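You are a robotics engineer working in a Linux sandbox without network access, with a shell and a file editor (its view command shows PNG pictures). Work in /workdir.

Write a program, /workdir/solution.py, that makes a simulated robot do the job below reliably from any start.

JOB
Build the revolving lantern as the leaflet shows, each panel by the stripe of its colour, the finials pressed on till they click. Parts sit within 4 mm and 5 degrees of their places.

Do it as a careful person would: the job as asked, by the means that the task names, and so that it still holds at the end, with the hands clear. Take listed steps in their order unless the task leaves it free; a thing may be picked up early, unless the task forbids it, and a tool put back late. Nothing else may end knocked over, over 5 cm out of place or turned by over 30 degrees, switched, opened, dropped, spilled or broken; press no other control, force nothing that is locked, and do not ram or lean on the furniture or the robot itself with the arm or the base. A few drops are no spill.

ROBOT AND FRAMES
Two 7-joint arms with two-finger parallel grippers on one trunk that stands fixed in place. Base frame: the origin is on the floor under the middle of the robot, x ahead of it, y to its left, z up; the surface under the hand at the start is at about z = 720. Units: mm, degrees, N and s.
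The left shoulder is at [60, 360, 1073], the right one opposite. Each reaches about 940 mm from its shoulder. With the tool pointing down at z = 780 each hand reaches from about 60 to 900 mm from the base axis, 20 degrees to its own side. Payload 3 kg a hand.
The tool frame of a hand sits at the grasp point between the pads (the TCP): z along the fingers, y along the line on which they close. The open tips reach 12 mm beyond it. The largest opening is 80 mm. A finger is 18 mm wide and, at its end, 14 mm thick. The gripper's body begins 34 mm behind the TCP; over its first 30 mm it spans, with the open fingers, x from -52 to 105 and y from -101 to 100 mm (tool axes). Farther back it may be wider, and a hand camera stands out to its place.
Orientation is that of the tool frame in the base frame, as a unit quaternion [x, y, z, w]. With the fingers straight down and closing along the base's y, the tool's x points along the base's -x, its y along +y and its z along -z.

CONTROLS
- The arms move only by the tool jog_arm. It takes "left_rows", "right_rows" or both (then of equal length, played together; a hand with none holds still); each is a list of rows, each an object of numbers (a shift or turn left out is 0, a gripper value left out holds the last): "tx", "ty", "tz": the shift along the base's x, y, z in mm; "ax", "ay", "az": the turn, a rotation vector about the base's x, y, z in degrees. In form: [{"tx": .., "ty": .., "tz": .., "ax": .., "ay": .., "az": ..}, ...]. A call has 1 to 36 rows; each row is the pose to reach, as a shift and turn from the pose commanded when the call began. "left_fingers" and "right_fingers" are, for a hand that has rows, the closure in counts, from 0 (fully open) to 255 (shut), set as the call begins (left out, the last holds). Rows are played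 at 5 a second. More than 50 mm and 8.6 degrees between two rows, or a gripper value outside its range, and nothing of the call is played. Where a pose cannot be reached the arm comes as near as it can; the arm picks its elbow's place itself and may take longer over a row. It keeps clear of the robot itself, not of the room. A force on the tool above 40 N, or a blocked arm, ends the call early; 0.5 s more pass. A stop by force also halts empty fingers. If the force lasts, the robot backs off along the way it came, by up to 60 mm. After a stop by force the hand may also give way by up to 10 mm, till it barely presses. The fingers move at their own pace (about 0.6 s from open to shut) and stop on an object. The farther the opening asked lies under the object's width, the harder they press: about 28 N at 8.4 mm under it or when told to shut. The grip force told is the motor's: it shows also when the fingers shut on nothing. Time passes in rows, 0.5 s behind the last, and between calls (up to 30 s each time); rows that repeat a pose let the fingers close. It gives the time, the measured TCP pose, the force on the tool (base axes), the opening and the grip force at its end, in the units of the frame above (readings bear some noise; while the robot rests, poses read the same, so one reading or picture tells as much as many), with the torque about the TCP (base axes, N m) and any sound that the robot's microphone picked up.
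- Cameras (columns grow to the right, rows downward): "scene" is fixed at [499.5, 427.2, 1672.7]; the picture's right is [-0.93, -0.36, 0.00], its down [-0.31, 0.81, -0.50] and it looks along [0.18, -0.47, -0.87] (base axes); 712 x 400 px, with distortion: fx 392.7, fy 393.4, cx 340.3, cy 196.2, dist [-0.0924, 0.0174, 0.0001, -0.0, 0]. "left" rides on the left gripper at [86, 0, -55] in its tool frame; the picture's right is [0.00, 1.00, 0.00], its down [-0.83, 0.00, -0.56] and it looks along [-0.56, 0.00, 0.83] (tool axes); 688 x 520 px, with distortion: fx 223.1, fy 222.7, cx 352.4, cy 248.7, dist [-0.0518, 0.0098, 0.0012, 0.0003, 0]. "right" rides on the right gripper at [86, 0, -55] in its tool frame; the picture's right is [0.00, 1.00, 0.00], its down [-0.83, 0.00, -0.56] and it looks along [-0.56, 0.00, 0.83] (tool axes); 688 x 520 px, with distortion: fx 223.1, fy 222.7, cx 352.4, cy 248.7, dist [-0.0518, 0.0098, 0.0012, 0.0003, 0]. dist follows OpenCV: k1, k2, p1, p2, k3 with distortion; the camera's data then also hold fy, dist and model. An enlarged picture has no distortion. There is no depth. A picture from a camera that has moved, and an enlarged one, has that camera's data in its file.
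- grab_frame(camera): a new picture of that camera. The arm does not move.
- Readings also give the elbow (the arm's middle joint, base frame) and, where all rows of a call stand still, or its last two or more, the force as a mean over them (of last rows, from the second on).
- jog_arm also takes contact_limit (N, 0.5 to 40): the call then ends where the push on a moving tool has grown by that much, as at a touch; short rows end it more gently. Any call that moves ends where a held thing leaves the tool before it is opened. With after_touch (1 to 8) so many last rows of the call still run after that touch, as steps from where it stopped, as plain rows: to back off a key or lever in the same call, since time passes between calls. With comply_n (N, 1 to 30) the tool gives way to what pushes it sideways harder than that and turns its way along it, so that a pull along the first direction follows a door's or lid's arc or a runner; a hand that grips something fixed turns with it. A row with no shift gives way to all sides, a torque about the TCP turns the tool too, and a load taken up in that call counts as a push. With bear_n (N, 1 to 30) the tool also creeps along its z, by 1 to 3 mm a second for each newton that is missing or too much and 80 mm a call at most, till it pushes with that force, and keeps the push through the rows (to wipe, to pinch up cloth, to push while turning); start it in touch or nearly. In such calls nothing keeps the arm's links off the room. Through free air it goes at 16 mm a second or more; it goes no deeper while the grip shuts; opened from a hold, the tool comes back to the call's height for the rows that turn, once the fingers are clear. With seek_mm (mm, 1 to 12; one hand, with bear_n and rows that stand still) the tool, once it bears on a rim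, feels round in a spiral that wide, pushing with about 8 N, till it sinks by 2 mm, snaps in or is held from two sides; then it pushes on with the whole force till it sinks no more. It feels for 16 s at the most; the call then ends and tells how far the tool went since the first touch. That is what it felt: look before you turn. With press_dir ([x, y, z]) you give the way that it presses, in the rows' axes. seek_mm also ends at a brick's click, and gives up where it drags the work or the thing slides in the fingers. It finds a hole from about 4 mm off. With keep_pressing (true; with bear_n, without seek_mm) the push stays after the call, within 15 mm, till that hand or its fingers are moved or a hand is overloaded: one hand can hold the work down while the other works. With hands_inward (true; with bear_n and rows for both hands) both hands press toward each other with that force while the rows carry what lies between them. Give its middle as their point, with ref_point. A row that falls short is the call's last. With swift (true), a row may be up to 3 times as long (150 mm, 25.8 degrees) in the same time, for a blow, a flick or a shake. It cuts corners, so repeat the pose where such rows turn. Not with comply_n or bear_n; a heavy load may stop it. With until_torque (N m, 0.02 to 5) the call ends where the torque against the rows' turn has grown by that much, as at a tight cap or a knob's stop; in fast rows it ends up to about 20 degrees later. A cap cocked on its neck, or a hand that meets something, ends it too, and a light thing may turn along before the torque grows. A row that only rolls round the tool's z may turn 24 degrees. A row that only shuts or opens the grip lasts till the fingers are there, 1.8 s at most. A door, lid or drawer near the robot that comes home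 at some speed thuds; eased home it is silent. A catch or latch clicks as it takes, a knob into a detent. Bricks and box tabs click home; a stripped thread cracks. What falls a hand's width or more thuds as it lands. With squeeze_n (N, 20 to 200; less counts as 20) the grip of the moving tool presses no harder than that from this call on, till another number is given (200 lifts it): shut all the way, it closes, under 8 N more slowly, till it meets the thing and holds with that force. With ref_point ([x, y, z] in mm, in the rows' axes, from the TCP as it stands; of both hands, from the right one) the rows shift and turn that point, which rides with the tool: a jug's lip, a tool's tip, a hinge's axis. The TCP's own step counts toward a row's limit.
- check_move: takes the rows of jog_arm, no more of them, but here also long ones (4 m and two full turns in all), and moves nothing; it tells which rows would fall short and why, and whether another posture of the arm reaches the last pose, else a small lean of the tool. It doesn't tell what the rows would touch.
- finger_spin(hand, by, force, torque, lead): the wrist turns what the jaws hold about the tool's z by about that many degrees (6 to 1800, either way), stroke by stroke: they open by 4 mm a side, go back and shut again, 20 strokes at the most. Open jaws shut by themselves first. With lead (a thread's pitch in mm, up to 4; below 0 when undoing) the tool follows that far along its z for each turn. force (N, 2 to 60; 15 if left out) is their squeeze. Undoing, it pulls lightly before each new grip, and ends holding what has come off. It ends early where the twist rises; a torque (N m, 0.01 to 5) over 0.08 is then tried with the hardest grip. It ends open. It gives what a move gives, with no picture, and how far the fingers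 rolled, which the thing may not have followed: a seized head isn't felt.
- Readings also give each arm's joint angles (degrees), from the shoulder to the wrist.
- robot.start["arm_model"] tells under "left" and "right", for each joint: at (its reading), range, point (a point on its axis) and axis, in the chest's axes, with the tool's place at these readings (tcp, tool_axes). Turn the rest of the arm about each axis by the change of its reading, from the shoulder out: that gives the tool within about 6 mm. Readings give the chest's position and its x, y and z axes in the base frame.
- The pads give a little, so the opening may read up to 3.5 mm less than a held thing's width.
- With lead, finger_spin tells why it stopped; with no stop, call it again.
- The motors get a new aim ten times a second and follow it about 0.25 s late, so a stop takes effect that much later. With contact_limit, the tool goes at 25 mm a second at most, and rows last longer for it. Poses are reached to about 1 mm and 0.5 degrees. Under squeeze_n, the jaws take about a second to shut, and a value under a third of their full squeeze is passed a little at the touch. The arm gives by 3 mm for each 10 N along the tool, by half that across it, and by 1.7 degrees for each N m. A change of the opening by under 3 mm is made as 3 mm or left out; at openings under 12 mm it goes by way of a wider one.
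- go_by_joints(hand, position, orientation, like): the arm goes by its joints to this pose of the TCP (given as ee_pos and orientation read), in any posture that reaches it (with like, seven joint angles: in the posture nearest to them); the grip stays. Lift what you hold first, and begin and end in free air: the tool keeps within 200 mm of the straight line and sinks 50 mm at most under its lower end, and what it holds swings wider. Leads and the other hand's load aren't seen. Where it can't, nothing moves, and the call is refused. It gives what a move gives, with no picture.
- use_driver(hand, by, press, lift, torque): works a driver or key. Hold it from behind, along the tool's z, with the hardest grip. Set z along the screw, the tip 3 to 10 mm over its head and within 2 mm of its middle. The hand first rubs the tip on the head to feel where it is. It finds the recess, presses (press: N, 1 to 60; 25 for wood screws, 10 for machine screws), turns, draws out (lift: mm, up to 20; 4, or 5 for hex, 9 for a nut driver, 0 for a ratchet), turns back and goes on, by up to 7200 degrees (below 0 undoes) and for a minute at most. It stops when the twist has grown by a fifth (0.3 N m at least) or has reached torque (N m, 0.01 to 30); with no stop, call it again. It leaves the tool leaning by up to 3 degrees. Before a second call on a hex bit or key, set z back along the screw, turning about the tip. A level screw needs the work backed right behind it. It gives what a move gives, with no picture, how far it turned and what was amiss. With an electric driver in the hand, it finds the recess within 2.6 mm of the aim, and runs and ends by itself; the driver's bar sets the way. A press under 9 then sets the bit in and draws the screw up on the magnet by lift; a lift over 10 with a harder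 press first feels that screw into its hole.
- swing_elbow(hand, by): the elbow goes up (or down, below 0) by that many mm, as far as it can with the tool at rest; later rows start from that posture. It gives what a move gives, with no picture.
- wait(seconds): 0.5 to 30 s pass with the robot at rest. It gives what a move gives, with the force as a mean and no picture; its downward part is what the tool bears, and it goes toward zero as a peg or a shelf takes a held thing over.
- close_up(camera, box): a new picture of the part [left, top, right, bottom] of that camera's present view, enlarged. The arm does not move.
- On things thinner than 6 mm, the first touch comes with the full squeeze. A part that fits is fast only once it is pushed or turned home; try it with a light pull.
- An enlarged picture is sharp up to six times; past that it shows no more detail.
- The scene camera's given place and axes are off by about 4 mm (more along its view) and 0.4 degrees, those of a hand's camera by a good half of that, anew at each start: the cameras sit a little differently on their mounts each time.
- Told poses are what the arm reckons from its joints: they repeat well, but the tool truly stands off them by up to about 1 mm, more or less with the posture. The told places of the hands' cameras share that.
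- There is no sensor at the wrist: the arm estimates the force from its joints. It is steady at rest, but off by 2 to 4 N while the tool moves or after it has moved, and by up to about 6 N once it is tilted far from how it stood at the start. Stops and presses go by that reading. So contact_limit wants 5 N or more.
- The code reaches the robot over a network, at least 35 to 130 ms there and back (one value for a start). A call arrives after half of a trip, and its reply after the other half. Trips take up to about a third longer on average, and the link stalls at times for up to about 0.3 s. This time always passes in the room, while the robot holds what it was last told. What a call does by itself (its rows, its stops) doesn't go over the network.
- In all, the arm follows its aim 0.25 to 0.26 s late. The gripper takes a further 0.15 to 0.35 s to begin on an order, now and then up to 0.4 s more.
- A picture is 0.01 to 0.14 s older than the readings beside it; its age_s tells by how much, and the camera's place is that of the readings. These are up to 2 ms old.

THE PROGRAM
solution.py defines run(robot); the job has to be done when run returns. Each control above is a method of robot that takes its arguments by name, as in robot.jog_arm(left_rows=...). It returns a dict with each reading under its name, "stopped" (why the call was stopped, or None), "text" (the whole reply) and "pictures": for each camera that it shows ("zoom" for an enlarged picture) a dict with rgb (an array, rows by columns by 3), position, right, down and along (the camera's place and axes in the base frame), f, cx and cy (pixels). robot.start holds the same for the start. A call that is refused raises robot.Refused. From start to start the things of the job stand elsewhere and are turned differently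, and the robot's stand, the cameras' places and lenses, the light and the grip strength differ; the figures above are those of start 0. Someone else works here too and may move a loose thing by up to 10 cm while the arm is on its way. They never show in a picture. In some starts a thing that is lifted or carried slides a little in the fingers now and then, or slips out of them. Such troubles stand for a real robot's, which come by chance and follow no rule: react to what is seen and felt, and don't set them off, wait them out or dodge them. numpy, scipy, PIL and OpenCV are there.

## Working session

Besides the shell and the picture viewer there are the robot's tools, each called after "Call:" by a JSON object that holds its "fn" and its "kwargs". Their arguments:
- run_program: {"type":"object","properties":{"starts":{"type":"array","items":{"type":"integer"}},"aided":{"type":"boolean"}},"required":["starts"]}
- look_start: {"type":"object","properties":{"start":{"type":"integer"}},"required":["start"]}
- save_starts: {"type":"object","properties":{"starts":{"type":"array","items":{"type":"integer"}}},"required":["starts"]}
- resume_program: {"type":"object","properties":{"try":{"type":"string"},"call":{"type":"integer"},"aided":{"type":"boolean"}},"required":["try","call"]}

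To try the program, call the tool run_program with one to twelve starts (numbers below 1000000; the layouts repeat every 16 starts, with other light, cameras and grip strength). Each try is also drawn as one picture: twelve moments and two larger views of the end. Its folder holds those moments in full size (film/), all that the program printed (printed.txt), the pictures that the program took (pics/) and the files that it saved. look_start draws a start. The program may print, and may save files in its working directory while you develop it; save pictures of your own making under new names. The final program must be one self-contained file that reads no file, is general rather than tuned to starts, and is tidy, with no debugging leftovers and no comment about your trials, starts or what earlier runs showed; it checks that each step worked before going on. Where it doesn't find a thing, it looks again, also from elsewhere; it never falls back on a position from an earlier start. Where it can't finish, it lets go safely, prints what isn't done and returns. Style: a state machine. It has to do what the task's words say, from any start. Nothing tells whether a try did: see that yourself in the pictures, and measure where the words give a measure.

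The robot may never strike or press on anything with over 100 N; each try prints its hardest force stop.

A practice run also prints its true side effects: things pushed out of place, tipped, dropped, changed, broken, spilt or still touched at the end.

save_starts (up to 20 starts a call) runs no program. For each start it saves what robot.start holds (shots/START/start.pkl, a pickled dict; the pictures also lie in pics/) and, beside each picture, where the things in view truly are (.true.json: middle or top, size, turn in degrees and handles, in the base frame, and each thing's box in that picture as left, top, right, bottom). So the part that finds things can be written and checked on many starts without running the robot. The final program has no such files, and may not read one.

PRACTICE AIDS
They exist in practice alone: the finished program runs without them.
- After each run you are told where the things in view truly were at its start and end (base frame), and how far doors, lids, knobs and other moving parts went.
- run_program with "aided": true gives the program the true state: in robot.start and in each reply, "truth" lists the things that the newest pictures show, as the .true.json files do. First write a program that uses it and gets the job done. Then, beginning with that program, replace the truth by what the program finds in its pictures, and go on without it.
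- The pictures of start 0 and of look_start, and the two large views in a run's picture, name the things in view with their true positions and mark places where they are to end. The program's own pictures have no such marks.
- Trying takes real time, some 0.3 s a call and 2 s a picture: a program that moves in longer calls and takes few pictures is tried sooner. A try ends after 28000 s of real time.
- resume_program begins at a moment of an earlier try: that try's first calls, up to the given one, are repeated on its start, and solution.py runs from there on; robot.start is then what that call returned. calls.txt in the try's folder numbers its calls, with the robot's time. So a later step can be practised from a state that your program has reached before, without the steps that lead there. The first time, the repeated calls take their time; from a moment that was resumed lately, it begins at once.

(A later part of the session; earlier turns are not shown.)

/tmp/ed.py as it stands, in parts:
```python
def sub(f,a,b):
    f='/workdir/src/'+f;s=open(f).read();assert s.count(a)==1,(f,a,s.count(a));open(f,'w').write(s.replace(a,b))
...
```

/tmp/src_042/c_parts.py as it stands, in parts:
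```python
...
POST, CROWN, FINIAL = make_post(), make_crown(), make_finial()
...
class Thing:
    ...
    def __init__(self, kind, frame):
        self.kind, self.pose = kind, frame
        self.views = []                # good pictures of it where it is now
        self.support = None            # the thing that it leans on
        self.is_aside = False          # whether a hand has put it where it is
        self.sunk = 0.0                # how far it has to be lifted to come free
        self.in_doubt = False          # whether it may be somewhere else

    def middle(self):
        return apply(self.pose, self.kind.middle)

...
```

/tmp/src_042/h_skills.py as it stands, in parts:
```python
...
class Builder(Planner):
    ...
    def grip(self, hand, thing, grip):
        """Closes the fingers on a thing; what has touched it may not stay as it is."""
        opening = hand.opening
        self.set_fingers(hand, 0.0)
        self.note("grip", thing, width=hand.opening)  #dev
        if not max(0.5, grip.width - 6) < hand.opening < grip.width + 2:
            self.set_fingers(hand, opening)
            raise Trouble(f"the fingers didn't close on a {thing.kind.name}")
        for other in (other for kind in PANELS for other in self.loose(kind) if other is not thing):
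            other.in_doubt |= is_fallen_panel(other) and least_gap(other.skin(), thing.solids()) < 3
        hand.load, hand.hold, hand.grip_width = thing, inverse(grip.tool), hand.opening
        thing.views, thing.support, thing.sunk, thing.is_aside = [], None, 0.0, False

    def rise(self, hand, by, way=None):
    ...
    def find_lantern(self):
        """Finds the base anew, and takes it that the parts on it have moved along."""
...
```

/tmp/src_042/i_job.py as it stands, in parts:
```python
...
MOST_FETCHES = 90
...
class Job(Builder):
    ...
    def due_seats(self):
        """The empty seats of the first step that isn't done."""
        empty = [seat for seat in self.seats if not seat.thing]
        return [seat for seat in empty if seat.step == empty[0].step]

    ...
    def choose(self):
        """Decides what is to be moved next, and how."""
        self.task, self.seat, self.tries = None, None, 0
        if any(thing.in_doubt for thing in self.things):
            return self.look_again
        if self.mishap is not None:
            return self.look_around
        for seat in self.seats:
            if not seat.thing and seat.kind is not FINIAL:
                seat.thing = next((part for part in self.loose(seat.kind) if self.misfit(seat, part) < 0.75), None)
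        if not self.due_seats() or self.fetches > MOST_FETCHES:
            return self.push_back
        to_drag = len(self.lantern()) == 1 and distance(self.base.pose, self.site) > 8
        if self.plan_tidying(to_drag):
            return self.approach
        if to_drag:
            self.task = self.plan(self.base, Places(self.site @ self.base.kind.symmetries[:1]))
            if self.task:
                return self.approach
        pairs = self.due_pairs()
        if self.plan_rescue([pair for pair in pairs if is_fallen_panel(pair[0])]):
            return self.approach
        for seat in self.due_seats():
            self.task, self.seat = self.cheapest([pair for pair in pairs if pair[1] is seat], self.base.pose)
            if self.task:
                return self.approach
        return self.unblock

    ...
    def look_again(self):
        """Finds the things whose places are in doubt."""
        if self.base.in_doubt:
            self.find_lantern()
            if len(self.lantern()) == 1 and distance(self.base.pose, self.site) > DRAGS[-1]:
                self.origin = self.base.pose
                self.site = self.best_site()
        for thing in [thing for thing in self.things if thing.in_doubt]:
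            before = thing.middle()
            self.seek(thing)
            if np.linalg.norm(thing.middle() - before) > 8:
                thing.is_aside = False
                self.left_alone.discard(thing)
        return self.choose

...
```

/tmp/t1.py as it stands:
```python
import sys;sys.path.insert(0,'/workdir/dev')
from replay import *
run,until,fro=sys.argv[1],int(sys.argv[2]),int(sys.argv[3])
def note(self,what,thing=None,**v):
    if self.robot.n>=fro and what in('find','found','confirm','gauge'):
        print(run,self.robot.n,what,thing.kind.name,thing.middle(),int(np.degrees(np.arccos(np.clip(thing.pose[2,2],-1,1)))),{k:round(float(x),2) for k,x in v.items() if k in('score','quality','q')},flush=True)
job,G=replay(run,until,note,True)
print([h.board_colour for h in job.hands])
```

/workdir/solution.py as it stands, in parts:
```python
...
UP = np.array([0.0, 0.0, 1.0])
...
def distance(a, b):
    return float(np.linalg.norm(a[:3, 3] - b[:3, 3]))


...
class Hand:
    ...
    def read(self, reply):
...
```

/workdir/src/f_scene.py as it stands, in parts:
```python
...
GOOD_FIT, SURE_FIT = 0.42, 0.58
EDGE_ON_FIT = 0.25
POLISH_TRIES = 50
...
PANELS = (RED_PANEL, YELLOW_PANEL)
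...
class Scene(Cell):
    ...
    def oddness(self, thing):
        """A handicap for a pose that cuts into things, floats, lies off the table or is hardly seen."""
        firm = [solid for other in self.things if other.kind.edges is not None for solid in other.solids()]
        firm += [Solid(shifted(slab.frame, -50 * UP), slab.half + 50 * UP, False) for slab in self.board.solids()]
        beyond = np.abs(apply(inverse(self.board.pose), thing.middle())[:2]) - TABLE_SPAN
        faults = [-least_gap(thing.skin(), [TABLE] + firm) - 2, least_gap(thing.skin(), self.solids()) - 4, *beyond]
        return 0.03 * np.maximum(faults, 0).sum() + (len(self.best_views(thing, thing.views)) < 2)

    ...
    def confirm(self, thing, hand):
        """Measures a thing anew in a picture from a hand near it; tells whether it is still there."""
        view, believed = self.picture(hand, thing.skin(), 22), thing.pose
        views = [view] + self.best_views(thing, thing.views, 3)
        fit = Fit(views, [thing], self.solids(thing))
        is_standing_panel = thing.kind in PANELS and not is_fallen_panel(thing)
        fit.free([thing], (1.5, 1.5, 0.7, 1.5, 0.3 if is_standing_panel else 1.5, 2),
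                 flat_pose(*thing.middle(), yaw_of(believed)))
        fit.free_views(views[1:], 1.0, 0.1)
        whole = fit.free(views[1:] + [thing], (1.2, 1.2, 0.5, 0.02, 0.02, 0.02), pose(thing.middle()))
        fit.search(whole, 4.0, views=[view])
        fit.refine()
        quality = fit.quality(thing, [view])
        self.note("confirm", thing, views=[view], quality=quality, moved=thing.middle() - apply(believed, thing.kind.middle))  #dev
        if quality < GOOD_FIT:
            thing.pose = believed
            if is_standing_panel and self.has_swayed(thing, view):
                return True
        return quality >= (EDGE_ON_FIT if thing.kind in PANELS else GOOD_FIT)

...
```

```bash
cd /workdir; python - <<'E'
exec(open('/workdir/dev/ed.py').read())
sub('i_job.py','''            return self.approach
        self.task, parts[-1].in_doubt = None, True
''','''            return self.approach
        if seat.kind is FINIAL and distance(self.site, self.origin) > 8:
            self.site, self.left_alone = self.origin, set()
            return self.push_back
        self.task, parts[-1].in_doubt = None, True
''')
sub('i_job.py','''            self.find_lantern()
        return self.finish
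''','''            self.find_lantern()
        return self.choose if self.due_seats() and self.fetches <= MOST_FETCHES else self.finish
''')
sub('i_job.py','''            if np.linalg.norm(thing.middle() - before) > 8:
                thing.is_aside = False
''','''            moved = np.linalg.norm(thing.middle() - before)
            thing.is_vouched = moved < 3
            if moved > 8:
                thing.is_aside = False
''')
sub('c_parts.py','''        self.in_doubt = False          # whether it may be somewhere else
''','''        self.in_doubt = False          # whether it may be somewhere else
        self.is_vouched = False        # whether a search has found it just where it was believed to be
''')
sub('h_skills.py','''        thing.views, thing.support, thing.sunk, thing.is_aside = [], None, 0.0, False
''','''        thing.views, thing.support, thing.sunk = [], None, 0.0
        thing.is_aside = thing.is_vouched = False
''')
sub('f_scene.py','(EDGE_ON_FIT if thing.kind in PANELS else GOOD_FIT)','(FAINT_FIT if thing.kind in PANELS or thing.is_vouched else GOOD_FIT)')
sub('f_scene.py','EDGE_ON_FIT = 0.25','FAINT_FIT = 0.25')
sub('f_scene.py','slab.half + 50 * UP, False)','slab.half + 50 * UP)')
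E
grep -n "EDGE_ON" src/*.py; grep -n "BOARD\b" src/c_parts.py; python dev/build.py final; python -m pyflakes solution.py 2>/dev/null; awk 'length>120' solution.py | wc -l; grep -c "#dev\|self.note" solution.py; diff /tmp/solution_042.py solution.py; python -c "import solution"; timeout 60 python /tmp/t1.py 043_start124 34 30 | cut -c1-110; cat /tmp/o147
```

```text
304:BOARD, LEAFLET, BASE = make_board(), make_leaflet(), make_base()
2837 lines
0
0
686a687
>         self.is_vouched = False        # whether a search has found it just where it was believed to be
1404c1405
< EDGE_ON_FIT = 0.25
---
> FAINT_FIT = 0.25
1481a1483,1484
>         if kind in (TEA_LIGHT, CAROUSEL) and fallen:
>             yield flat_pose(*middle[:2], BOARD_TOP, 0), RESTING, 0.0
1495c1498
<         best = Thing(kind, frame), 0.0
---
>         fits = [(Thing(kind, frame), 0.0)]
1497,1503c1500,1508
<             thing = Thing(kind, start)
<             reach = 8.0 + kind.radius / 20
<             quality = self.measure(thing, views, spread, (reach, reach / 2)) - handicap
<             if quality > best[1]:
<                 best = thing, quality
<         best[0].views = views
<         return self.polish(*best) if fallen and best[1] > GOOD_FIT / 2 else best
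---
>             thing, reach = Thing(kind, start), 8.0 + kind.radius / 20
>             fits.append((thing, self.measure(thing, views, spread, (reach, reach / 2)) - handicap))
>         for thing, _ in fits:
>             thing.views = views
>         best, *others = sorted(fits, key=lambda fit: -fit[1])
>         if not fallen or best[1] <= GOOD_FIT / 2:
>             return best
>         others = [(thing, quality - self.oddness(thing)) for thing, quality in others if quality > GOOD_FIT]
>         return max([self.polish(*best)] + others, key=lambda fit: fit[1])
1507a1513
>         firm += [Solid(shifted(slab.frame, -50 * UP), slab.half + 50 * UP) for slab in self.board.solids()]
1589,1591c1595,1597
<             bright = samples[samples[:, 1] >= np.percentile(samples[:, 1], 35)]
<             whole = bright[bright.max(1) < 250] if (bright.max(1) < 250).sum() > 20 else bright
<             hand.board_colour = np.median(whole / whole[:, 1:2], 0) * np.median(bright[:, 1])
---
>             unclipped, shade = samples[samples.max(1) < 250], np.percentile(samples[:, 1], 35)
>             lit = unclipped[unclipped[:, 1] >= min(shade, np.percentile(unclipped[:, 1], 75))]
>             hand.board_colour = np.median(lit / lit[:, 1:2], 0) * np.median(samples[samples[:, 1] >= shade, 1])
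1689c1695
<         return quality >= (EDGE_ON_FIT if thing.kind in PANELS else GOOD_FIT)
---
>         return quality >= (FAINT_FIT if thing.kind in PANELS or thing.is_vouched else GOOD_FIT)
2147c2153,2154
<         thing.views, thing.support, thing.sunk, thing.is_aside = [], None, 0.0, False
---
>         thing.views, thing.support, thing.sunk = [], None, 0.0
>         thing.is_aside = thing.is_vouched = False
2505a2513,2515
>         if seat.kind is FINIAL and distance(self.site, self.origin) > 8:
>             self.site, self.left_alone = self.origin, set()
>             return self.push_back
2519c2529,2531
<             if np.linalg.norm(thing.middle() - before) > 8:
---
>             moved = np.linalg.norm(thing.middle() - before)
>             thing.is_vouched = moved < 3
>             if moved > 8:
2803c2815
<         return self.finish
---
>         return self.choose if self.due_seats() and self.fetches <= MOST_FETCHES else self.finish
043_start124 33 confirm finial [ 642.5 -285.1  741.1] 86 {'quality': 0.71}
[array([215.8, 204. , 167.1]), array([240.4, 221. , 178.4])]
```

```bash
for i in $(seq 100); do if grep -q "array\|Error" /tmp/o147; then break; fi; sleep 1; done; cat /tmp/o147; pgrep -f t1.py; cp /workdir/solution.py /tmp/solution_044.py; cp -r /workdir/src /tmp/src_044
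```

```text
043_start147 260 find carousel [ 734.8 -296.8  916.3] 2 {'quality': 0.0}
043_start147 260 find carousel [ 706.3 -361.8  765.4] 0 {'score': 0.95, 'quality': 0.81}
043_start147 260 found carousel [ 706.3 -361.8  765.4] 0 {'q': 0.81}
[array([220.3, 198. , 158.2]), array([239.9, 223. , 177.8])]
```

Call:
{"fn": "run_program", "kwargs": {"starts": [163,164,165,166,167,168,169,170,171,172]}}

```text
start 163: the program ran to its end; ended at 1074 s after 636 calls; force stops 0; side effects: none; picture: runs/044_start163/film.png
truly, at the start (base frame, mm): lantern post middle [665.0, 270.0, 811.0], turned -90.0 degrees; red lantern panel middle [832.0, -305.0, 791.0], turned -90.0 degrees; lantern post middle [665.0, 220.0, 811.0], turned -90.0 degrees; yellow lantern panel middle [767.0, -305.0, 791.0], turned -90.0 degrees; lantern post middle [665.0, 170.0, 811.0], turned -90.0 degrees; red lantern panel middle [767.0, -442.0, 791.0], turned -90.0 degrees; lantern post middle [665.0, 120.0, 811.0], turned -90.0 degrees; yellow lantern panel middle [832.0, -442.0, 791.0], turned -90.0 degrees; battery tea light middle [886.0, -260.0, 749.0], turned 8.0 degrees; battery tea light middle [915.0, -482.0, 749.0], turned -155.0 degrees; lantern spindle middle [665.0, 320.0, 791.0], turned -90.0 degrees; carp carousel middle [635.0, -457.0, 766.0], turned -55.0 degrees; lantern crown middle [810.0, 190.0, 744.0], turned -90.0 degrees; gilt finial middle [696.0, 24.0, 741.0], turned 133.0 degrees; gilt finial middle [690.0, -31.0, 741.0], turned -167.0 degrees; gilt finial middle [681.0, -120.0, 741.0], turned -166.0 degrees
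truly, at the end (base frame, mm): lantern post middle [751.0, -139.0, 819.0], turned -90.0 degrees; red lantern panel middle [752.0, -81.0, 819.0], turned 90.0 degrees; lantern post middle [751.0, -24.0, 819.0], turned 0.0 degrees; yellow lantern panel middle [808.0, -25.0, 819.0], turned 180.0 degrees; lantern post middle [867.0, -140.0, 819.0], turned 180.0 degrees; red lantern panel middle [866.0, -82.0, 819.0], turned -90.0 degrees; lantern post middle [867.0, -25.0, 819.0], turned 180.0 degrees; yellow lantern panel middle [808.0, -139.0, 819.0], turned 180.0 degrees; battery tea light middle [809.0, -52.0, 771.0], turned 46.0 degrees; lantern spindle middle [809.0, -82.0, 798.0], turned -73.0 degrees; carp carousel middle [809.0, -82.0, 838.0], turned -33.0 degrees; lantern crown middle [809.0, -83.0, 884.0], turned -90.0 degrees; gilt finial middle [751.0, -139.0, 901.0], turned 168.0 degrees; gilt finial middle [867.0, -140.0, 901.0], turned -166.0 degrees; gilt finial middle [751.0, -24.0, 901.0], turned 177.0 degrees; gilt finial middle [867.0, -25.0, 901.0], turned 173.0 degrees
The lantern is built.

start 164: the program ran to its end; ended at 889 s after 547 calls; force stops 0; side effects: none; picture: runs/044_start164/film.png
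truly, at the start (base frame, mm): lantern post middle [615.0, 170.0, 811.0], turned -90.0 degrees; red lantern panel middle [782.0, -405.0, 791.0], turned -90.0 degrees; lantern post middle [615.0, 120.0, 811.0], turned -90.0 degrees; yellow lantern panel middle [717.0, -405.0, 791.0], turned -90.0 degrees; lantern post middle [615.0, 70.0, 811.0], turned -90.0 degrees; red lantern panel middle [717.0, -542.0, 791.0], turned -90.0 degrees; lantern post middle [615.0, 20.0, 811.0], turned -90.0 degrees; yellow lantern panel middle [782.0, -542.0, 791.0], turned -90.0 degrees; battery tea light middle [832.0, -421.0, 749.0], turned 36.0 degrees; battery tea light middle [696.0, -626.0, 737.0], turned 173.0 degrees; lantern spindle middle [615.0, 220.0, 791.0], turned -90.0 degrees; carp carousel middle [627.0, -342.0, 766.0], turned -83.0 degrees; lantern crown middle [760.0, 90.0, 744.0], turned -90.0 degrees; gilt finial middle [610.0, -90.0, 744.0], turned -90.0 degrees; gilt finial middle [610.0, -150.0, 744.0], turned -90.0 degrees; gilt finial middle [640.0, -192.0, 741.0], turned 117.0 degrees
truly, at the end (base frame, mm): lantern post middle [700.0, -238.0, 819.0], turned -91.0 degrees; red lantern panel middle [701.0, -179.0, 819.0], turned -90.0 degrees; lantern post middle [816.0, -240.0, 819.0], turned 179.0 degrees; yellow lantern panel middle [759.0, -238.0, 819.0], turned -1.0 degrees; lantern post middle [701.0, -122.0, 819.0], turned 179.0 degrees; red lantern panel middle [817.0, -181.0, 819.0], turned 90.0 degrees; lantern post middle [817.0, -124.0, 819.0], turned 180.0 degrees; yellow lantern panel middle [760.0, -123.0, 819.0], turned -1.0 degrees; battery tea light middle [758.0, -150.0, 771.0], turned 94.0 degrees; lantern spindle middle [758.0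, -181.0, 798.0], turned -62.0 degrees; carp carousel middle [757.0, -180.0, 838.0], turned -67.0 degrees; lantern crown middle [758.0, -181.0, 884.0], turned 180.0 degrees; gilt finial middle [816.0, -240.0, 901.0], turned -99.0 degrees; gilt finial middle [817.0, -124.0, 901.0], turned -90.0 degrees; gilt finial middle [701.0, -122.0, 901.0], turned 170.0 degrees; gilt finial middle [701.0, -238.0, 901.0], turned 113.0 degrees
The lantern is built.

start 165: the program ran to its end; ended at 1006 s after 602 calls; force stops 0; side effects: none; picture: runs/044_start165/film.png
truly, at the start (base frame, mm): lantern post middle [665.0, 170.0, 811.0], turned -90.0 degrees; red lantern panel middle [832.0, -405.0, 791.0], turned -90.0 degrees; lantern post middle [665.0, 120.0, 811.0], turned -90.0 degrees; yellow lantern panel middle [767.0, -405.0, 791.0], turned -90.0 degrees; lantern post middle [665.0, 70.0, 811.0], turned -90.0 degrees; red lantern panel middle [767.0, -542.0, 791.0], turned -90.0 degrees; lantern post middle [665.0, 20.0, 811.0], turned -90.0 degrees; yellow lantern panel middle [832.0, -542.0, 791.0], turned -90.0 degrees; battery tea light middle [588.0, -459.0, 737.0], turned 42.0 degrees; battery tea light middle [899.0, -432.0, 749.0], turned 109.0 degrees; lantern spindle middle [665.0, 220.0, 791.0], turned -90.0 degrees; carp carousel middle [700.0, -565.0, 766.0], turned 77.0 degrees; lantern crown middle [810.0, 90.0, 744.0], turned -90.0 degrees; gilt finial middle [673.0, -137.0, 741.0], turned -117.0 degrees; gilt finial middle [686.0, -196.0, 741.0], turned -146.0 degrees; gilt finial middle [699.0, -226.0, 741.0], turned 102.0 degrees
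truly, at the end (base frame, mm): lantern post middle [752.0, -235.0, 819.0], turned -90.0 degrees; red lantern panel middle [752.0, -177.0, 819.0], turned -90.0 degrees; lantern post middle [867.0, -235.0, 819.0], turned -180.0 degrees; yellow lantern panel middle [808.0, -120.0, 819.0], turned 0.0 degrees; lantern post middle [751.0, -120.0, 819.0], turned -180.0 degrees; red lantern panel middle [866.0, -177.0, 819.0], turned -90.0 degrees; lantern post middle [867.0, -119.0, 819.0], turned -180.0 degrees; yellow lantern panel middle [809.0, -234.0, 819.0], turned 0.0 degrees; lantern spindle middle [809.0, -177.0, 798.0], turned -120.0 degrees; carp carousel middle [809.0, -177.0, 838.0], turned 102.0 degrees; lantern crown middle [809.0, -177.0, 884.0], turned -90.0 degrees; gilt finial middle [751.0, -120.0, 901.0], turned -157.0 degrees; gilt finial middle [867.0, -235.0, 901.0], turned 114.0 degrees; gilt finial middle [867.0, -119.0, 901.0], turned 144.0 degrees; gilt finial middle [752.0, -235.0, 901.0], turned 118.0 degrees
The lantern is built.

start 166: the program ran to its end; ended at 901 s after 565 calls; force stops 0; side effects: none; picture: runs/044_start166/film.png
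truly, at the start (base frame, mm): lantern post middle [665.0, 220.0, 811.0], turned -90.0 degrees; red lantern panel middle [832.0, -355.0, 791.0], turned -90.0 degrees; lantern post middle [665.0, 170.0, 811.0], turned -90.0 degrees; yellow lantern panel middle [767.0, -355.0, 791.0], turned -90.0 degrees; lantern post middle [665.0, 120.0, 811.0], turned -90.0 degrees; red lantern panel middle [767.0, -492.0, 791.0], turned -90.0 degrees; lantern post middle [665.0, 70.0, 811.0], turned -90.0 degrees; yellow lantern panel middle [832.0, -492.0, 791.0], turned -90.0 degrees; battery tea light middle [649.0, -518.0, 749.0], turned 78.0 degrees; battery tea light middle [596.0, -171.0, 743.0], turned 168.0 degrees; lantern spindle middle [665.0, 270.0, 791.0], turned -90.0 degrees; carp carousel middle [898.0, -436.0, 766.0], turned -44.0 degrees; lantern crown middle [810.0, 140.0, 744.0], turned -90.0 degrees; gilt finial middle [660.0, -40.0, 744.0], turned -90.0 degrees; gilt finial middle [705.0, -124.0, 741.0], turned 121.0 degrees; gilt finial middle [660.0, -160.0, 744.0], turned -90.0 degrees
truly, at the end (base frame, mm): lantern post middle [751.0, -188.0, 819.0], turned -90.0 degrees; red lantern panel middle [751.0, -130.0, 819.0], turned -90.0 degrees; lantern post middle [750.0, -73.0, 819.0], turned 0.0 degrees; yellow lantern panel middle [807.0, -73.0, 819.0], turned -180.0 degrees; lantern post middle [866.0, -72.0, 819.0], turned -180.0 degrees; red lantern panel middle [866.0, -130.0, 819.0], turned -90.0 degrees; lantern post middle [866.0, -188.0, 819.0], turned -180.0 degrees; yellow lantern panel middle [808.0, -187.0, 819.0], turned 0.0 degrees; battery tea light middle [808.0, -160.0, 771.0], turned -140.0 degrees; lantern spindle middle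 [809.0, -130.0, 798.0], turned -90.0 degrees; carp carousel middle [808.0, -131.0, 838.0], turned -18.0 degrees; lantern crown middle [808.0, -130.0, 884.0], turned -90.0 degrees; gilt finial middle [866.0, -188.0, 901.0], turned -110.0 degrees; gilt finial middle [751.0, -188.0, 901.0], turned -153.0 degrees; gilt finial middle [866.0, -72.0, 901.0], turned -57.0 degrees; gilt finial middle [750.0, -73.0, 901.0], turned -161.0 degrees
The lantern is built.

start 167: the program ran to its end; ended at 852 s after 543 calls; force stops 0; side effects: none; picture: runs/044_start167/film.png
truly, at the start (base frame, mm): lantern post middle [615.0, 270.0, 811.0], turned -90.0 degrees; red lantern panel middle [782.0, -305.0, 791.0], turned -90.0 degrees; lantern post middle [615.0, 220.0, 811.0], turned -90.0 degrees; yellow lantern panel middle [717.0, -305.0, 791.0], turned -90.0 degrees; lantern post middle [615.0, 170.0, 811.0], turned -90.0 degrees; red lantern panel middle [717.0, -442.0, 791.0], turned -90.0 degrees; lantern post middle [615.0, 120.0, 811.0], turned -90.0 degrees; yellow lantern panel middle [782.0, -442.0, 791.0], turned -90.0 degrees; battery tea light middle [571.0, 66.0, 749.0], turned -75.0 degrees; battery tea light middle [835.0, -358.0, 749.0], turned 132.0 degrees; lantern spindle middle [615.0, 320.0, 791.0], turned -90.0 degrees; carp carousel middle [566.0, -509.0, 761.0], turned -76.0 degrees; lantern crown middle [760.0, 190.0, 744.0], turned -90.0 degrees; gilt finial middle [639.0, 13.0, 741.0], turned 105.0 degrees; gilt finial middle [635.0, -54.0, 741.0], turned 59.0 degrees; gilt finial middle [610.0, -110.0, 744.0], turned -90.0 degrees
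truly, at the end (base frame, mm): lantern post middle [702.0, -138.0, 819.0], turned -90.0 degrees; red lantern panel middle [702.0, -80.0, 819.0], turned -90.0 degrees; lantern post middle [702.0, -22.0, 819.0], turned 0.0 degrees; yellow lantern panel middle [761.0, -22.0, 819.0], turned 180.0 degrees; lantern post middle [818.0, -22.0, 819.0], turned -179.0 degrees; red lantern panel middle [819.0, -80.0, 819.0], turned -90.0 degrees; lantern post middle [818.0, -138.0, 819.0], turned 180.0 degrees; yellow lantern panel middle [761.0, -138.0, 819.0], turned 0.0 degrees; battery tea light middle [760.0, -49.0, 771.0], turned -79.0 degrees; lantern spindle middle [760.0, -80.0, 798.0], turned -72.0 degrees; carp carousel middle [759.0, -80.0, 838.0], turned -38.0 degrees; lantern crown middle [760.0, -81.0, 884.0], turned -89.0 degrees; gilt finial middle [702.0, -138.0, 901.0], turned 116.0 degrees; gilt finial middle [702.0, -22.0, 901.0], turned -135.0 degrees; gilt finial middle [818.0, -22.0, 901.0], turned -94.0 degrees; gilt finial middle [818.0, -138.0, 901.0], turned 153.0 degrees
Trouble: a tea light has slipped out of the fingers.
The lantern is built.

start 168: the program ran to its end; ended at 962 s after 584 calls; force stops 0; side effects: none; picture: runs/044_start168/film.png
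truly, at the start (base frame, mm): lantern post middle [665.0, 320.0, 811.0], turned -90.0 degrees; red lantern panel middle [832.0, -255.0, 791.0], turned -90.0 degrees; lantern post middle [665.0, 270.0, 811.0], turned -90.0 degrees; yellow lantern panel middle [767.0, -255.0, 791.0], turned -90.0 degrees; lantern post middle [665.0, 220.0, 811.0], turned -90.0 degrees; red lantern panel middle [767.0, -392.0, 791.0], turned -90.0 degrees; lantern post middle [665.0, 170.0, 811.0], turned -90.0 degrees; yellow lantern panel middle [832.0, -392.0, 791.0], turned -90.0 degrees; battery tea light middle [893.0, -170.0, 749.0], turned 147.0 degrees; battery tea light middle [592.0, -330.0, 737.0], turned -40.0 degrees; lantern spindle middle [665.0, 370.0, 791.0], turned -90.0 degrees; carp carousel middle [692.0, -198.0, 766.0], turned 61.0 degrees; lantern crown middle [810.0, 240.0, 744.0], turned -90.0 degrees; gilt finial middle [687.0, 43.0, 741.0], turned 126.0 degrees; gilt finial middle [660.0, -18.0, 741.0], turned 165.0 degrees; gilt finial middle [660.0, -60.0, 744.0], turned -90.0 degrees
truly, at the end (base frame, mm): lantern post middle [751.0, -89.0, 819.0], turned -90.0 degrees; red lantern panel middle [751.0, -31.0, 819.0], turned 90.0 degrees; lantern post middle [866.0, 27.0, 819.0], turned 0.0 degrees; yellow lantern panel middle [807.0, 26.0, 819.0], turned -180.0 degrees; lantern post middle [750.0, 27.0, 819.0], turned 0.0 degrees; red lantern panel middle [866.0, -31.0, 819.0], turned -90.0 degrees; lantern post middle [866.0, -88.0, 819.0], turned -180.0 degrees; yellow lantern panel middle [808.0, -88.0, 819.0], turned 0.0 degrees; battery tea light middle [808.0, -61.0, 771.0], turned 95.0 degrees; battery tea light middle [808.0, -1.0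, 771.0], turned -9.0 degrees; lantern spindle middle [808.0, -31.0, 798.0], turned -74.0 degrees; carp carousel middle [808.0, -30.0, 838.0], turned 72.0 degrees; lantern crown middle [808.0, -31.0, 884.0], turned -90.0 degrees; gilt finial middle [751.0, -89.0, 901.0], turned 0.0 degrees; gilt finial middle [866.0, 27.0, 901.0], turned -156.0 degrees; gilt finial middle [866.0, -88.0, 901.0], turned -124.0 degrees
The lantern is built.

start 169: the program ran to its end; ended at 985 s after 619 calls; force stops 0; side effects: none; picture: runs/044_start169/film.png
truly, at the start (base frame, mm): lantern post middle [665.0, 220.0, 811.0], turned -90.0 degrees; red lantern panel middle [832.0, -355.0, 791.0], turned -90.0 degrees; lantern post middle [665.0, 170.0, 811.0], turned -90.0 degrees; yellow lantern panel middle [767.0, -355.0, 791.0], turned -90.0 degrees; lantern post middle [665.0, 120.0, 811.0], turned -90.0 degrees; red lantern panel middle [767.0, -492.0, 791.0], turned -90.0 degrees; lantern post middle [665.0, 70.0, 811.0], turned -90.0 degrees; yellow lantern panel middle [832.0, -492.0, 791.0], turned -90.0 degrees; battery tea light middle [898.0, -261.0, 749.0], turned 175.0 degrees; battery tea light middle [588.0, -349.0, 737.0], turned 75.0 degrees; lantern spindle middle [665.0, 270.0, 791.0], turned -90.0 degrees; carp carousel middle [905.0, -477.0, 766.0], turned 30.0 degrees; lantern crown middle [810.0, 140.0, 744.0], turned -90.0 degrees; gilt finial middle [660.0, -40.0, 744.0], turned -90.0 degrees; gilt finial middle [660.0, -100.0, 744.0], turned -90.0 degrees; gilt finial middle [701.0, -129.0, 741.0], turned 115.0 degrees
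truly, at the end (base frame, mm): lantern post middle [751.0, -187.0, 819.0], turned -90.0 degrees; red lantern panel middle [751.0, -129.0, 819.0], turned -90.0 degrees; lantern post middle [751.0, -72.0, 819.0], turned 0.0 degrees; yellow lantern panel middle [808.0, -73.0, 819.0], turned -180.0 degrees; lantern post middle [867.0, -72.0, 819.0], turned -180.0 degrees; red lantern panel middle [866.0, -130.0, 819.0], turned -90.0 degrees; lantern post middle [867.0, -187.0, 819.0], turned -180.0 degrees; yellow lantern panel middle [808.0, -186.0, 819.0], turned -180.0 degrees; battery tea light middle [808.0, -160.0, 771.0], turned -177.0 degrees; battery tea light middle [808.0, -99.0, 771.0], turned 94.0 degrees; lantern spindle middle [809.0, -130.0, 798.0], turned -95.0 degrees; carp carousel middle [808.0, -129.0, 838.0], turned 71.0 degrees; lantern crown middle [809.0, -129.0, 884.0], turned -90.0 degrees; gilt finial middle [751.0, -72.0, 901.0], turned -104.0 degrees; gilt finial middle [867.0, -187.0, 901.0], turned -87.0 degrees; gilt finial middle [751.0, -187.0, 901.0], turned -168.0 degrees
Trouble: a carousel doesn't sit in its place.
The lantern is built.

start 170: the program ran to its end; ended at 936 s after 569 calls; force stops 0; side effects: none; picture: runs/044_start170/film.png
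truly, at the start (base frame, mm): lantern post middle [615.0, 170.0, 811.0], turned -90.0 degrees; red lantern panel middle [782.0, -405.0, 791.0], turned -90.0 degrees; lantern post middle [615.0, 120.0, 811.0], turned -90.0 degrees; yellow lantern panel middle [717.0, -405.0, 791.0], turned -90.0 degrees; lantern post middle [615.0, 70.0, 811.0], turned -90.0 degrees; red lantern panel middle [717.0, -542.0, 791.0], turned -90.0 degrees; lantern post middle [615.0, 20.0, 811.0], turned -90.0 degrees; yellow lantern panel middle [782.0, -542.0, 791.0], turned -90.0 degrees; battery tea light middle [547.0, -294.0, 743.0], turned 32.0 degrees; battery tea light middle [547.0, -460.0, 743.0], turned 32.0 degrees; lantern spindle middle [615.0, 220.0, 791.0], turned -90.0 degrees; carp carousel middle [585.0, -540.0, 766.0], turned -141.0 degrees; lantern crown middle [760.0, 90.0, 744.0], turned -90.0 degrees; gilt finial middle [626.0, -98.0, 741.0], turned 173.0 degrees; gilt finial middle [612.0, -168.0, 741.0], turned -135.0 degrees; gilt finial middle [618.0, -214.0, 741.0], turned 146.0 degrees
truly, at the end (base frame, mm): lantern post middle [702.0, -122.0, 819.0], turned -180.0 degrees; red lantern panel middle [702.0, -179.0, 819.0], turned 90.0 degrees; lantern post middle [818.0, -238.0, 819.0], turned -180.0 degrees; yellow lantern panel middle [760.0, -122.0, 819.0], turned -1.0 degrees; lantern post middle [703.0, -237.0, 819.0], turned -90.0 degrees; red lantern panel middle [818.0, -180.0, 819.0], turned 90.0 degrees; lantern post middle [818.0, -122.0, 819.0], turned -179.0 degrees; yellow lantern panel middle [761.0, -238.0, 819.0], turned 0.0 degrees; battery tea light middle [759.0, -211.0, 771.0], turned 24.0 degrees; lantern spindle middle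 [760.0, -180.0, 798.0], turned -59.0 degrees; carp carousel middle [759.0, -179.0, 838.0], turned -111.0 degrees; lantern crown middle [760.0, -179.0, 884.0], turned 179.0 degrees; gilt finial middle [703.0, -237.0, 901.0], turned 79.0 degrees; gilt finial middle [818.0, -122.0, 901.0], turned -171.0 degrees; gilt finial middle [702.0, -122.0, 901.0], turned 115.0 degrees; gilt finial middle [818.0, -238.0, 901.0], turned -110.0 degrees
Trouble: a finial has slipped out of the fingers.
The lantern is built.

start 171: the program ran to its end; ended at 845 s after 521 calls; force stops 0; side effects: none; picture: runs/044_start171/film.png
truly, at the start (base frame, mm): lantern post middle [615.0, 270.0, 811.0], turned -90.0 degrees; red lantern panel middle [782.0, -305.0, 791.0], turned -90.0 degrees; lantern post middle [615.0, 220.0, 811.0], turned -90.0 degrees; yellow lantern panel middle [717.0, -305.0, 791.0], turned -90.0 degrees; lantern post middle [615.0, 170.0, 811.0], turned -90.0 degrees; red lantern panel middle [717.0, -442.0, 791.0], turned -90.0 degrees; lantern post middle [615.0, 120.0, 811.0], turned -90.0 degrees; yellow lantern panel middle [782.0, -442.0, 791.0], turned -90.0 degrees; battery tea light middle [546.0, -45.0, 743.0], turned 79.0 degrees; battery tea light middle [697.0, -202.0, 749.0], turned -70.0 degrees; lantern spindle middle [615.0, 320.0, 791.0], turned -90.0 degrees; carp carousel middle [656.0, -532.0, 760.0], turned 51.0 degrees; lantern crown middle [760.0, 190.0, 744.0], turned -90.0 degrees; gilt finial middle [649.0, -3.0, 741.0], turned 162.0 degrees; gilt finial middle [610.0, -50.0, 744.0], turned -90.0 degrees; gilt finial middle [642.0, -64.0, 741.0], turned 87.0 degrees
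truly, at the end (base frame, mm): lantern post middle [702.0, -138.0, 819.0], turned -90.0 degrees; red lantern panel middle [702.0, -80.0, 819.0], turned -90.0 degrees; lantern post middle [702.0, -22.0, 819.0], turned 1.0 degrees; yellow lantern panel middle [761.0, -22.0, 819.0], turned -180.0 degrees; lantern post middle [818.0, -138.0, 819.0], turned -180.0 degrees; red lantern panel middle [818.0, -79.0, 819.0], turned -90.0 degrees; lantern post middle [818.0, -22.0, 819.0], turned -179.0 degrees; yellow lantern panel middle [761.0, -137.0, 819.0], turned 0.0 degrees; battery tea light middle [759.0, -111.0, 771.0], turned -63.0 degrees; battery tea light middle [760.0, -50.0, 771.0], turned -12.0 degrees; lantern spindle middle [760.0, -80.0, 798.0], turned -74.0 degrees; carp carousel middle [759.0, -80.0, 838.0], turned 84.0 degrees; lantern crown middle [760.0, -80.0, 884.0], turned -90.0 degrees; gilt finial middle [702.0, -22.0, 901.0], turned 114.0 degrees; gilt finial middle [818.0, -138.0, 901.0], turned -94.0 degrees; gilt finial middle [702.0, -138.0, 901.0], turned 178.0 degrees
The lantern is built.

start 172: the program ran to its end; ended at 891 s after 537 calls; force stops 0; side effects: none; picture: runs/044_start172/film.png
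truly, at the start (base frame, mm): lantern post middle [615.0, 170.0, 811.0], turned -90.0 degrees; red lantern panel middle [782.0, -405.0, 791.0], turned -90.0 degrees; lantern post middle [615.0, 120.0, 811.0], turned -90.0 degrees; yellow lantern panel middle [717.0, -405.0, 791.0], turned -90.0 degrees; lantern post middle [615.0, 70.0, 811.0], turned -90.0 degrees; red lantern panel middle [717.0, -542.0, 791.0], turned -90.0 degrees; lantern post middle [615.0, 20.0, 811.0], turned -90.0 degrees; yellow lantern panel middle [782.0, -542.0, 791.0], turned -90.0 degrees; battery tea light middle [562.0, -120.0, 749.0], turned 178.0 degrees; battery tea light middle [548.0, -239.0, 744.0], turned -28.0 degrees; lantern spindle middle [615.0, 220.0, 791.0], turned -90.0 degrees; carp carousel middle [838.0, -402.0, 766.0], turned -161.0 degrees; lantern crown middle [760.0, 90.0, 744.0], turned -90.0 degrees; gilt finial middle [637.0, -118.0, 741.0], turned -148.0 degrees; gilt finial middle [610.0, -150.0, 744.0], turned -90.0 degrees; gilt finial middle [649.0, -222.0, 741.0], turned 175.0 degrees
truly, at the end (base frame, mm): lantern post middle [702.0, -122.0, 819.0], turned -90.0 degrees; red lantern panel middle [703.0, -180.0, 819.0], turned 90.0 degrees; lantern post middle [818.0, -238.0, 819.0], turned 177.0 degrees; yellow lantern panel middle [761.0, -122.0, 819.0], turned 0.0 degrees; lantern post middle [818.0, -122.0, 819.0], turned -180.0 degrees; red lantern panel middle [818.0, -180.0, 819.0], turned 90.0 degrees; lantern post middle [702.0, -238.0, 819.0], turned -91.0 degrees; yellow lantern panel middle [761.0, -237.0, 819.0], turned 0.0 degrees; battery tea light middle [759.0, -149.0, 771.0], turned 173.0 degrees; battery tea light middle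 [759.0, -211.0, 771.0], turned -173.0 degrees; lantern spindle middle [760.0, -180.0, 798.0], turned -61.0 degrees; carp carousel middle [759.0, -180.0, 838.0], turned -151.0 degrees; lantern crown middle [759.0, -179.0, 884.0], turned 180.0 degrees; gilt finial middle [818.0, -238.0, 901.0], turned -101.0 degrees; gilt finial middle [818.0, -122.0, 901.0], turned -91.0 degrees; gilt finial middle [702.0, -122.0, 901.0], turned 1.0 degrees
The lantern is built.
```

```bash
cd /workdir; cmp solution.py /tmp/solution_044.py && echo final; ls runs/044_start165/film; python - <<'E'
import cv2,glob
for f in sorted(glob.glob('runs/044_start165/film/*'))[-3:]+['runs/044_start165/film.png']:print(f,cv2.imread(f).shape)
E
```

```text
final
00_0s.png
01_28s.png
02_87s.png
03_121s.png
04_188s.png
05_239s.png
06_340s.png
07_425s.png
08_585s.png
09_724s.png
10_949s.png
11_1006s.png
runs/044_start165/film/09_724s.png (400, 640, 3)
runs/044_start165/film/10_949s.png (400, 640, 3)
runs/044_start165/film/11_1006s.png (400, 640, 3)
runs/044_start165/film.png (1000, 1280, 3)
```

View /workdir/runs/044_start165/film.png

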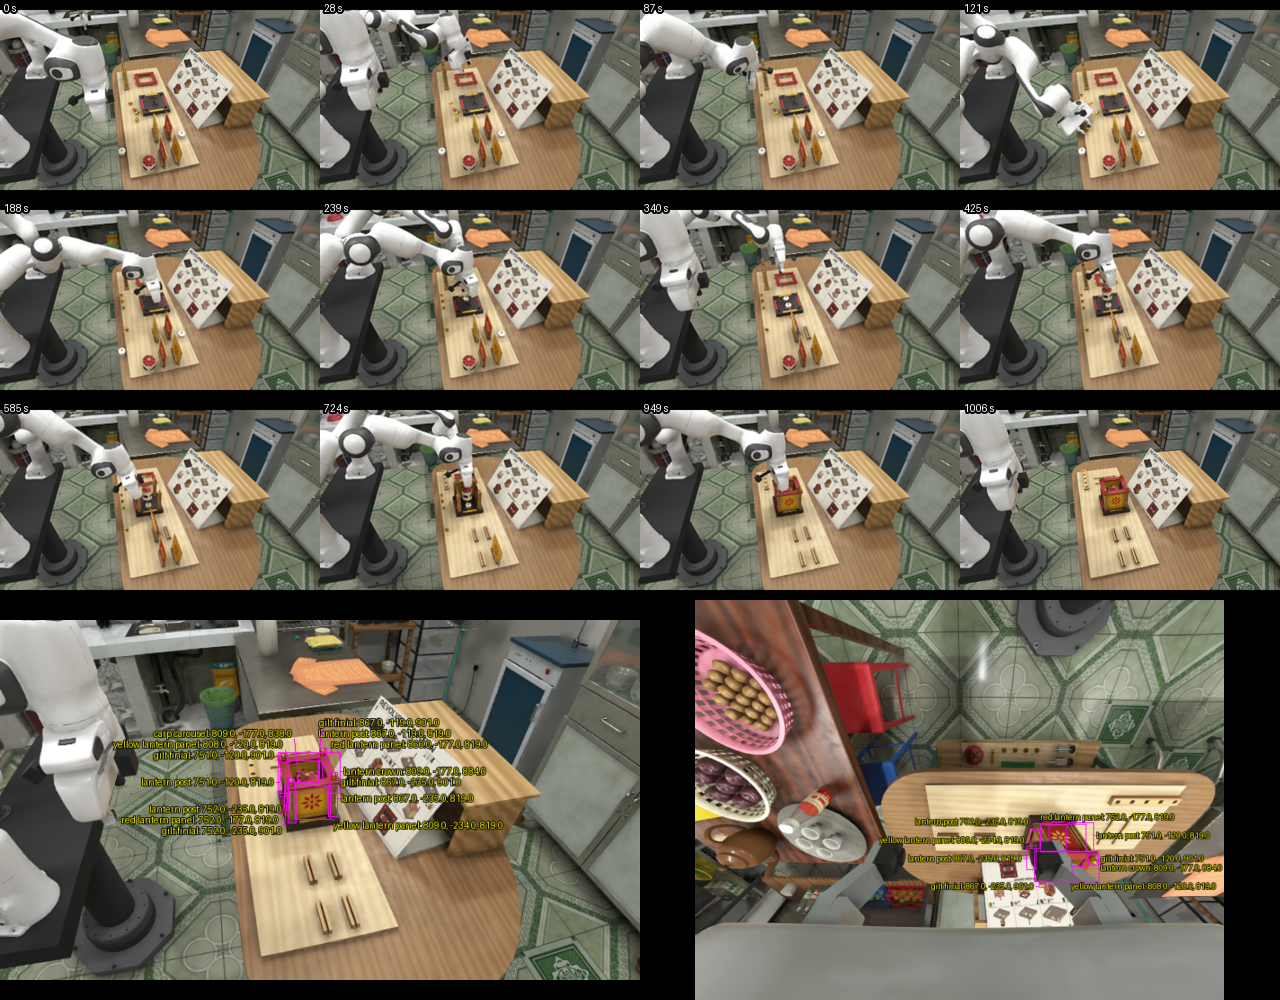

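```bash
cd /workdir; python - <<'E'
import cv2,glob,numpy as np,json
rows=[]
for s in range(163,173):
    d=f'runs/044_start{s}/'
    fs=sorted(glob.glob(d+'pics/*_zoom.png'),key=lambda f:int(f.split('/')[-1].split('_')[0]))
    # the first picture aimed at the carousel's seat shows the wells; take the sharpest view of the base before the posts
    end=cv2.imread(sorted(glob.glob(d+'film/*'))[-1])
    hsv=cv2.cvtColor(end,cv2.COLOR_BGR2HSV)
    crop=cv2.resize(end[110:290,220:400],(360,360),interpolation=cv2.INTER_CUBIC)
    cv2.putText(crop,str(s),(5,22),0,.8,(255,255,255),2)
    mids=[cv2.resize(cv2.imread(f)[130:270,230:370],(180,180),interpolation=cv2.INTER_CUBIC) for f in sorted(glob.glob(d+'film/*'))[6:8]]
    rows.append(np.vstack([crop,np.hstack(mids)]))
cv2.imwrite('/tmp/a.png',np.vstack([np.hstack(rows[:5]),np.hstack(rows[5:])]))
E
```

```text
(no output)
```

View /tmp/a.png

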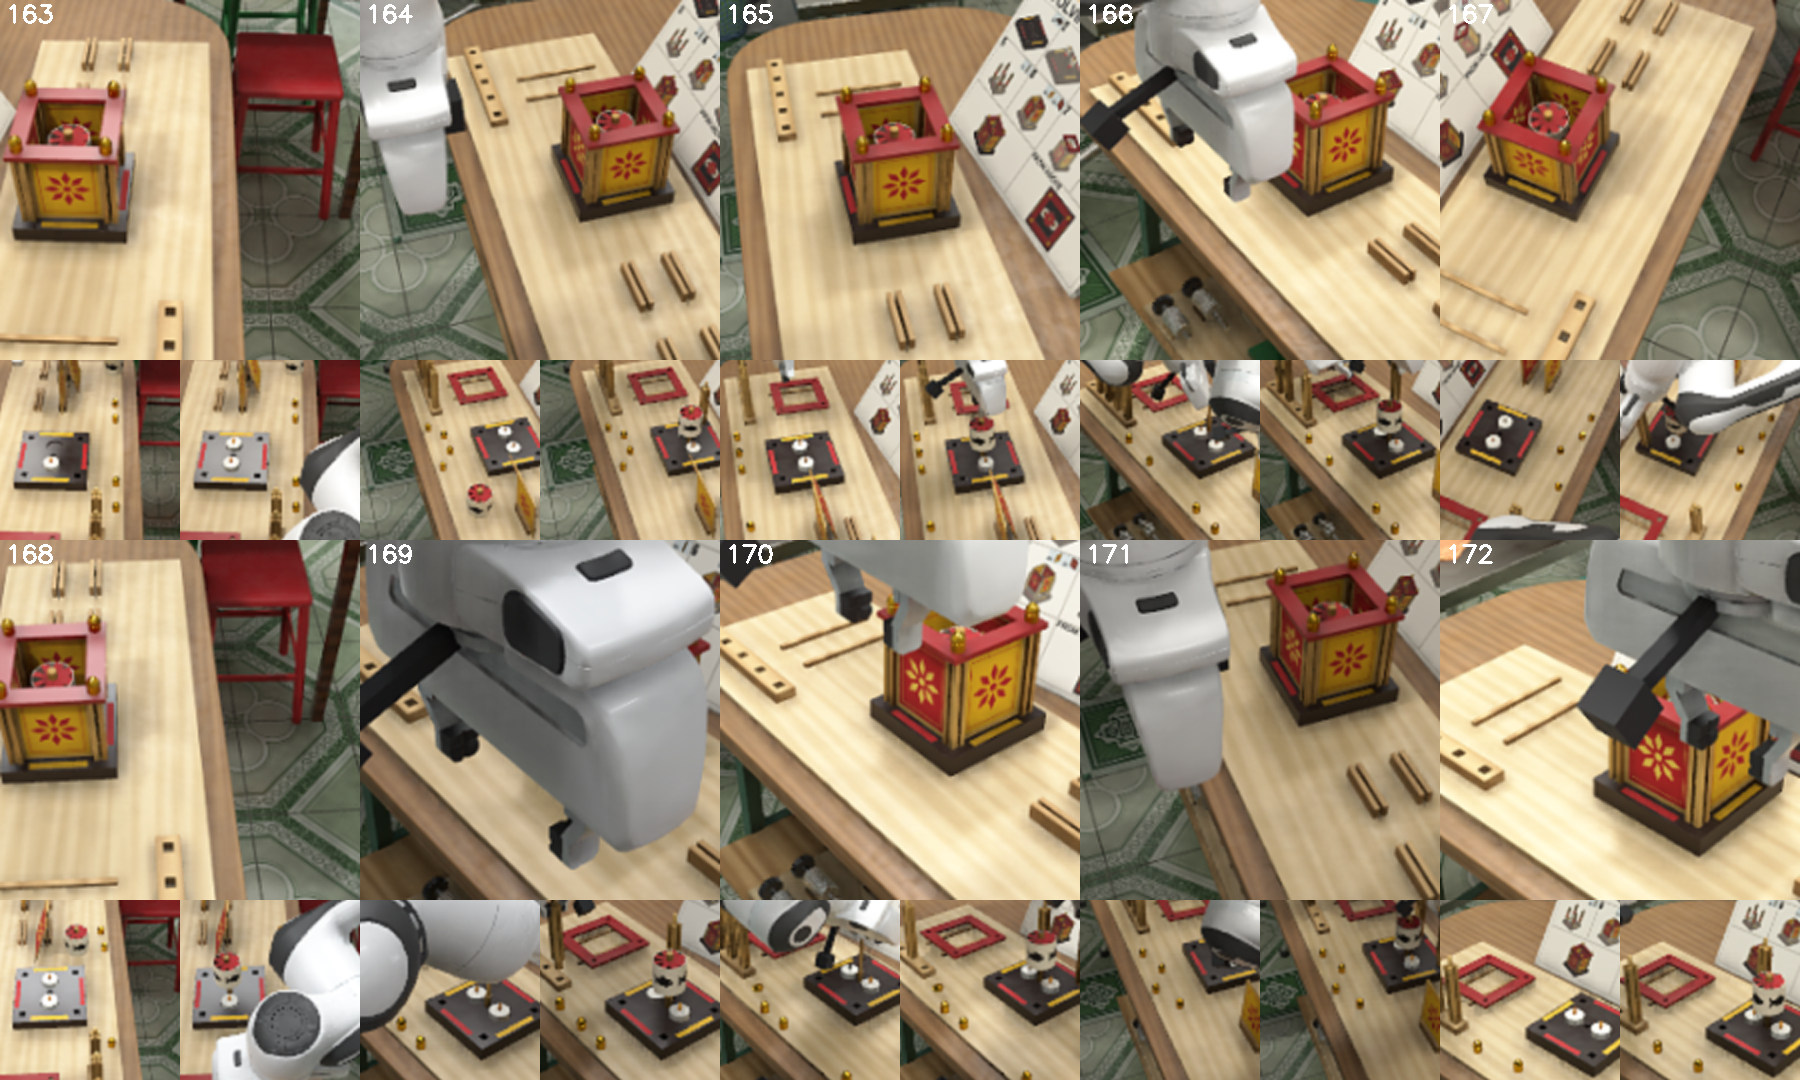

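```bash
cd /workdir; python - <<'E'
import cv2,glob,numpy as np
rows=[]
for s in (169,172):
    d=f'runs/044_start{s}/'
    fs=sorted(glob.glob(d+'pics/*_zoom.png'),key=lambda f:int(f.split('/')[-1].split('_')[0]))
    a=cv2.imread(d+'film.png')[600:1000,695:1224]
    rows.append(np.hstack([cv2.resize(cv2.imread(f),(530,400)) for f in fs[-2:]]+[cv2.resize(a,(530,400))]))
cv2.imwrite('/tmp/a.png',np.vstack(rows))
E
for s in $(seq 163 172); do echo $s $(cat runs/044_start$s/printed.txt | tr '\n' ' ') clicks=$(grep -ci "snap\|click" runs/044_start$s/calls.txt); done; tail -4 runs/044_start169/calls.txt | cut -c1-200; grep -n "open(\|#dev\|import " solution.py
```

```text
163 The lantern is built. clicks=0
164 The lantern is built. clicks=0
165 The lantern is built. clicks=0
166 The lantern is built. clicks=0
167 Trouble: a tea light has slipped out of the fingers. The lantern is built. clicks=0
168 The lantern is built. clicks=0
169 Trouble: a carousel doesn't sit in its place. The lantern is built. clicks=0
170 Trouble: a finial has slipped out of the fingers. The lantern is built. clicks=0
171 The lantern is built. clicks=0
172 The lantern is built. clicks=0
616 979.5 s close_up
617 981.8 s jog_arm
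618 982.0 s close_up
619 985.1 s jog_arm
2:import heapq
3:import itertools
4:import math
6:import cv2
7:import numpy as np
8:from scipy.spatial.transform import Rotation
```

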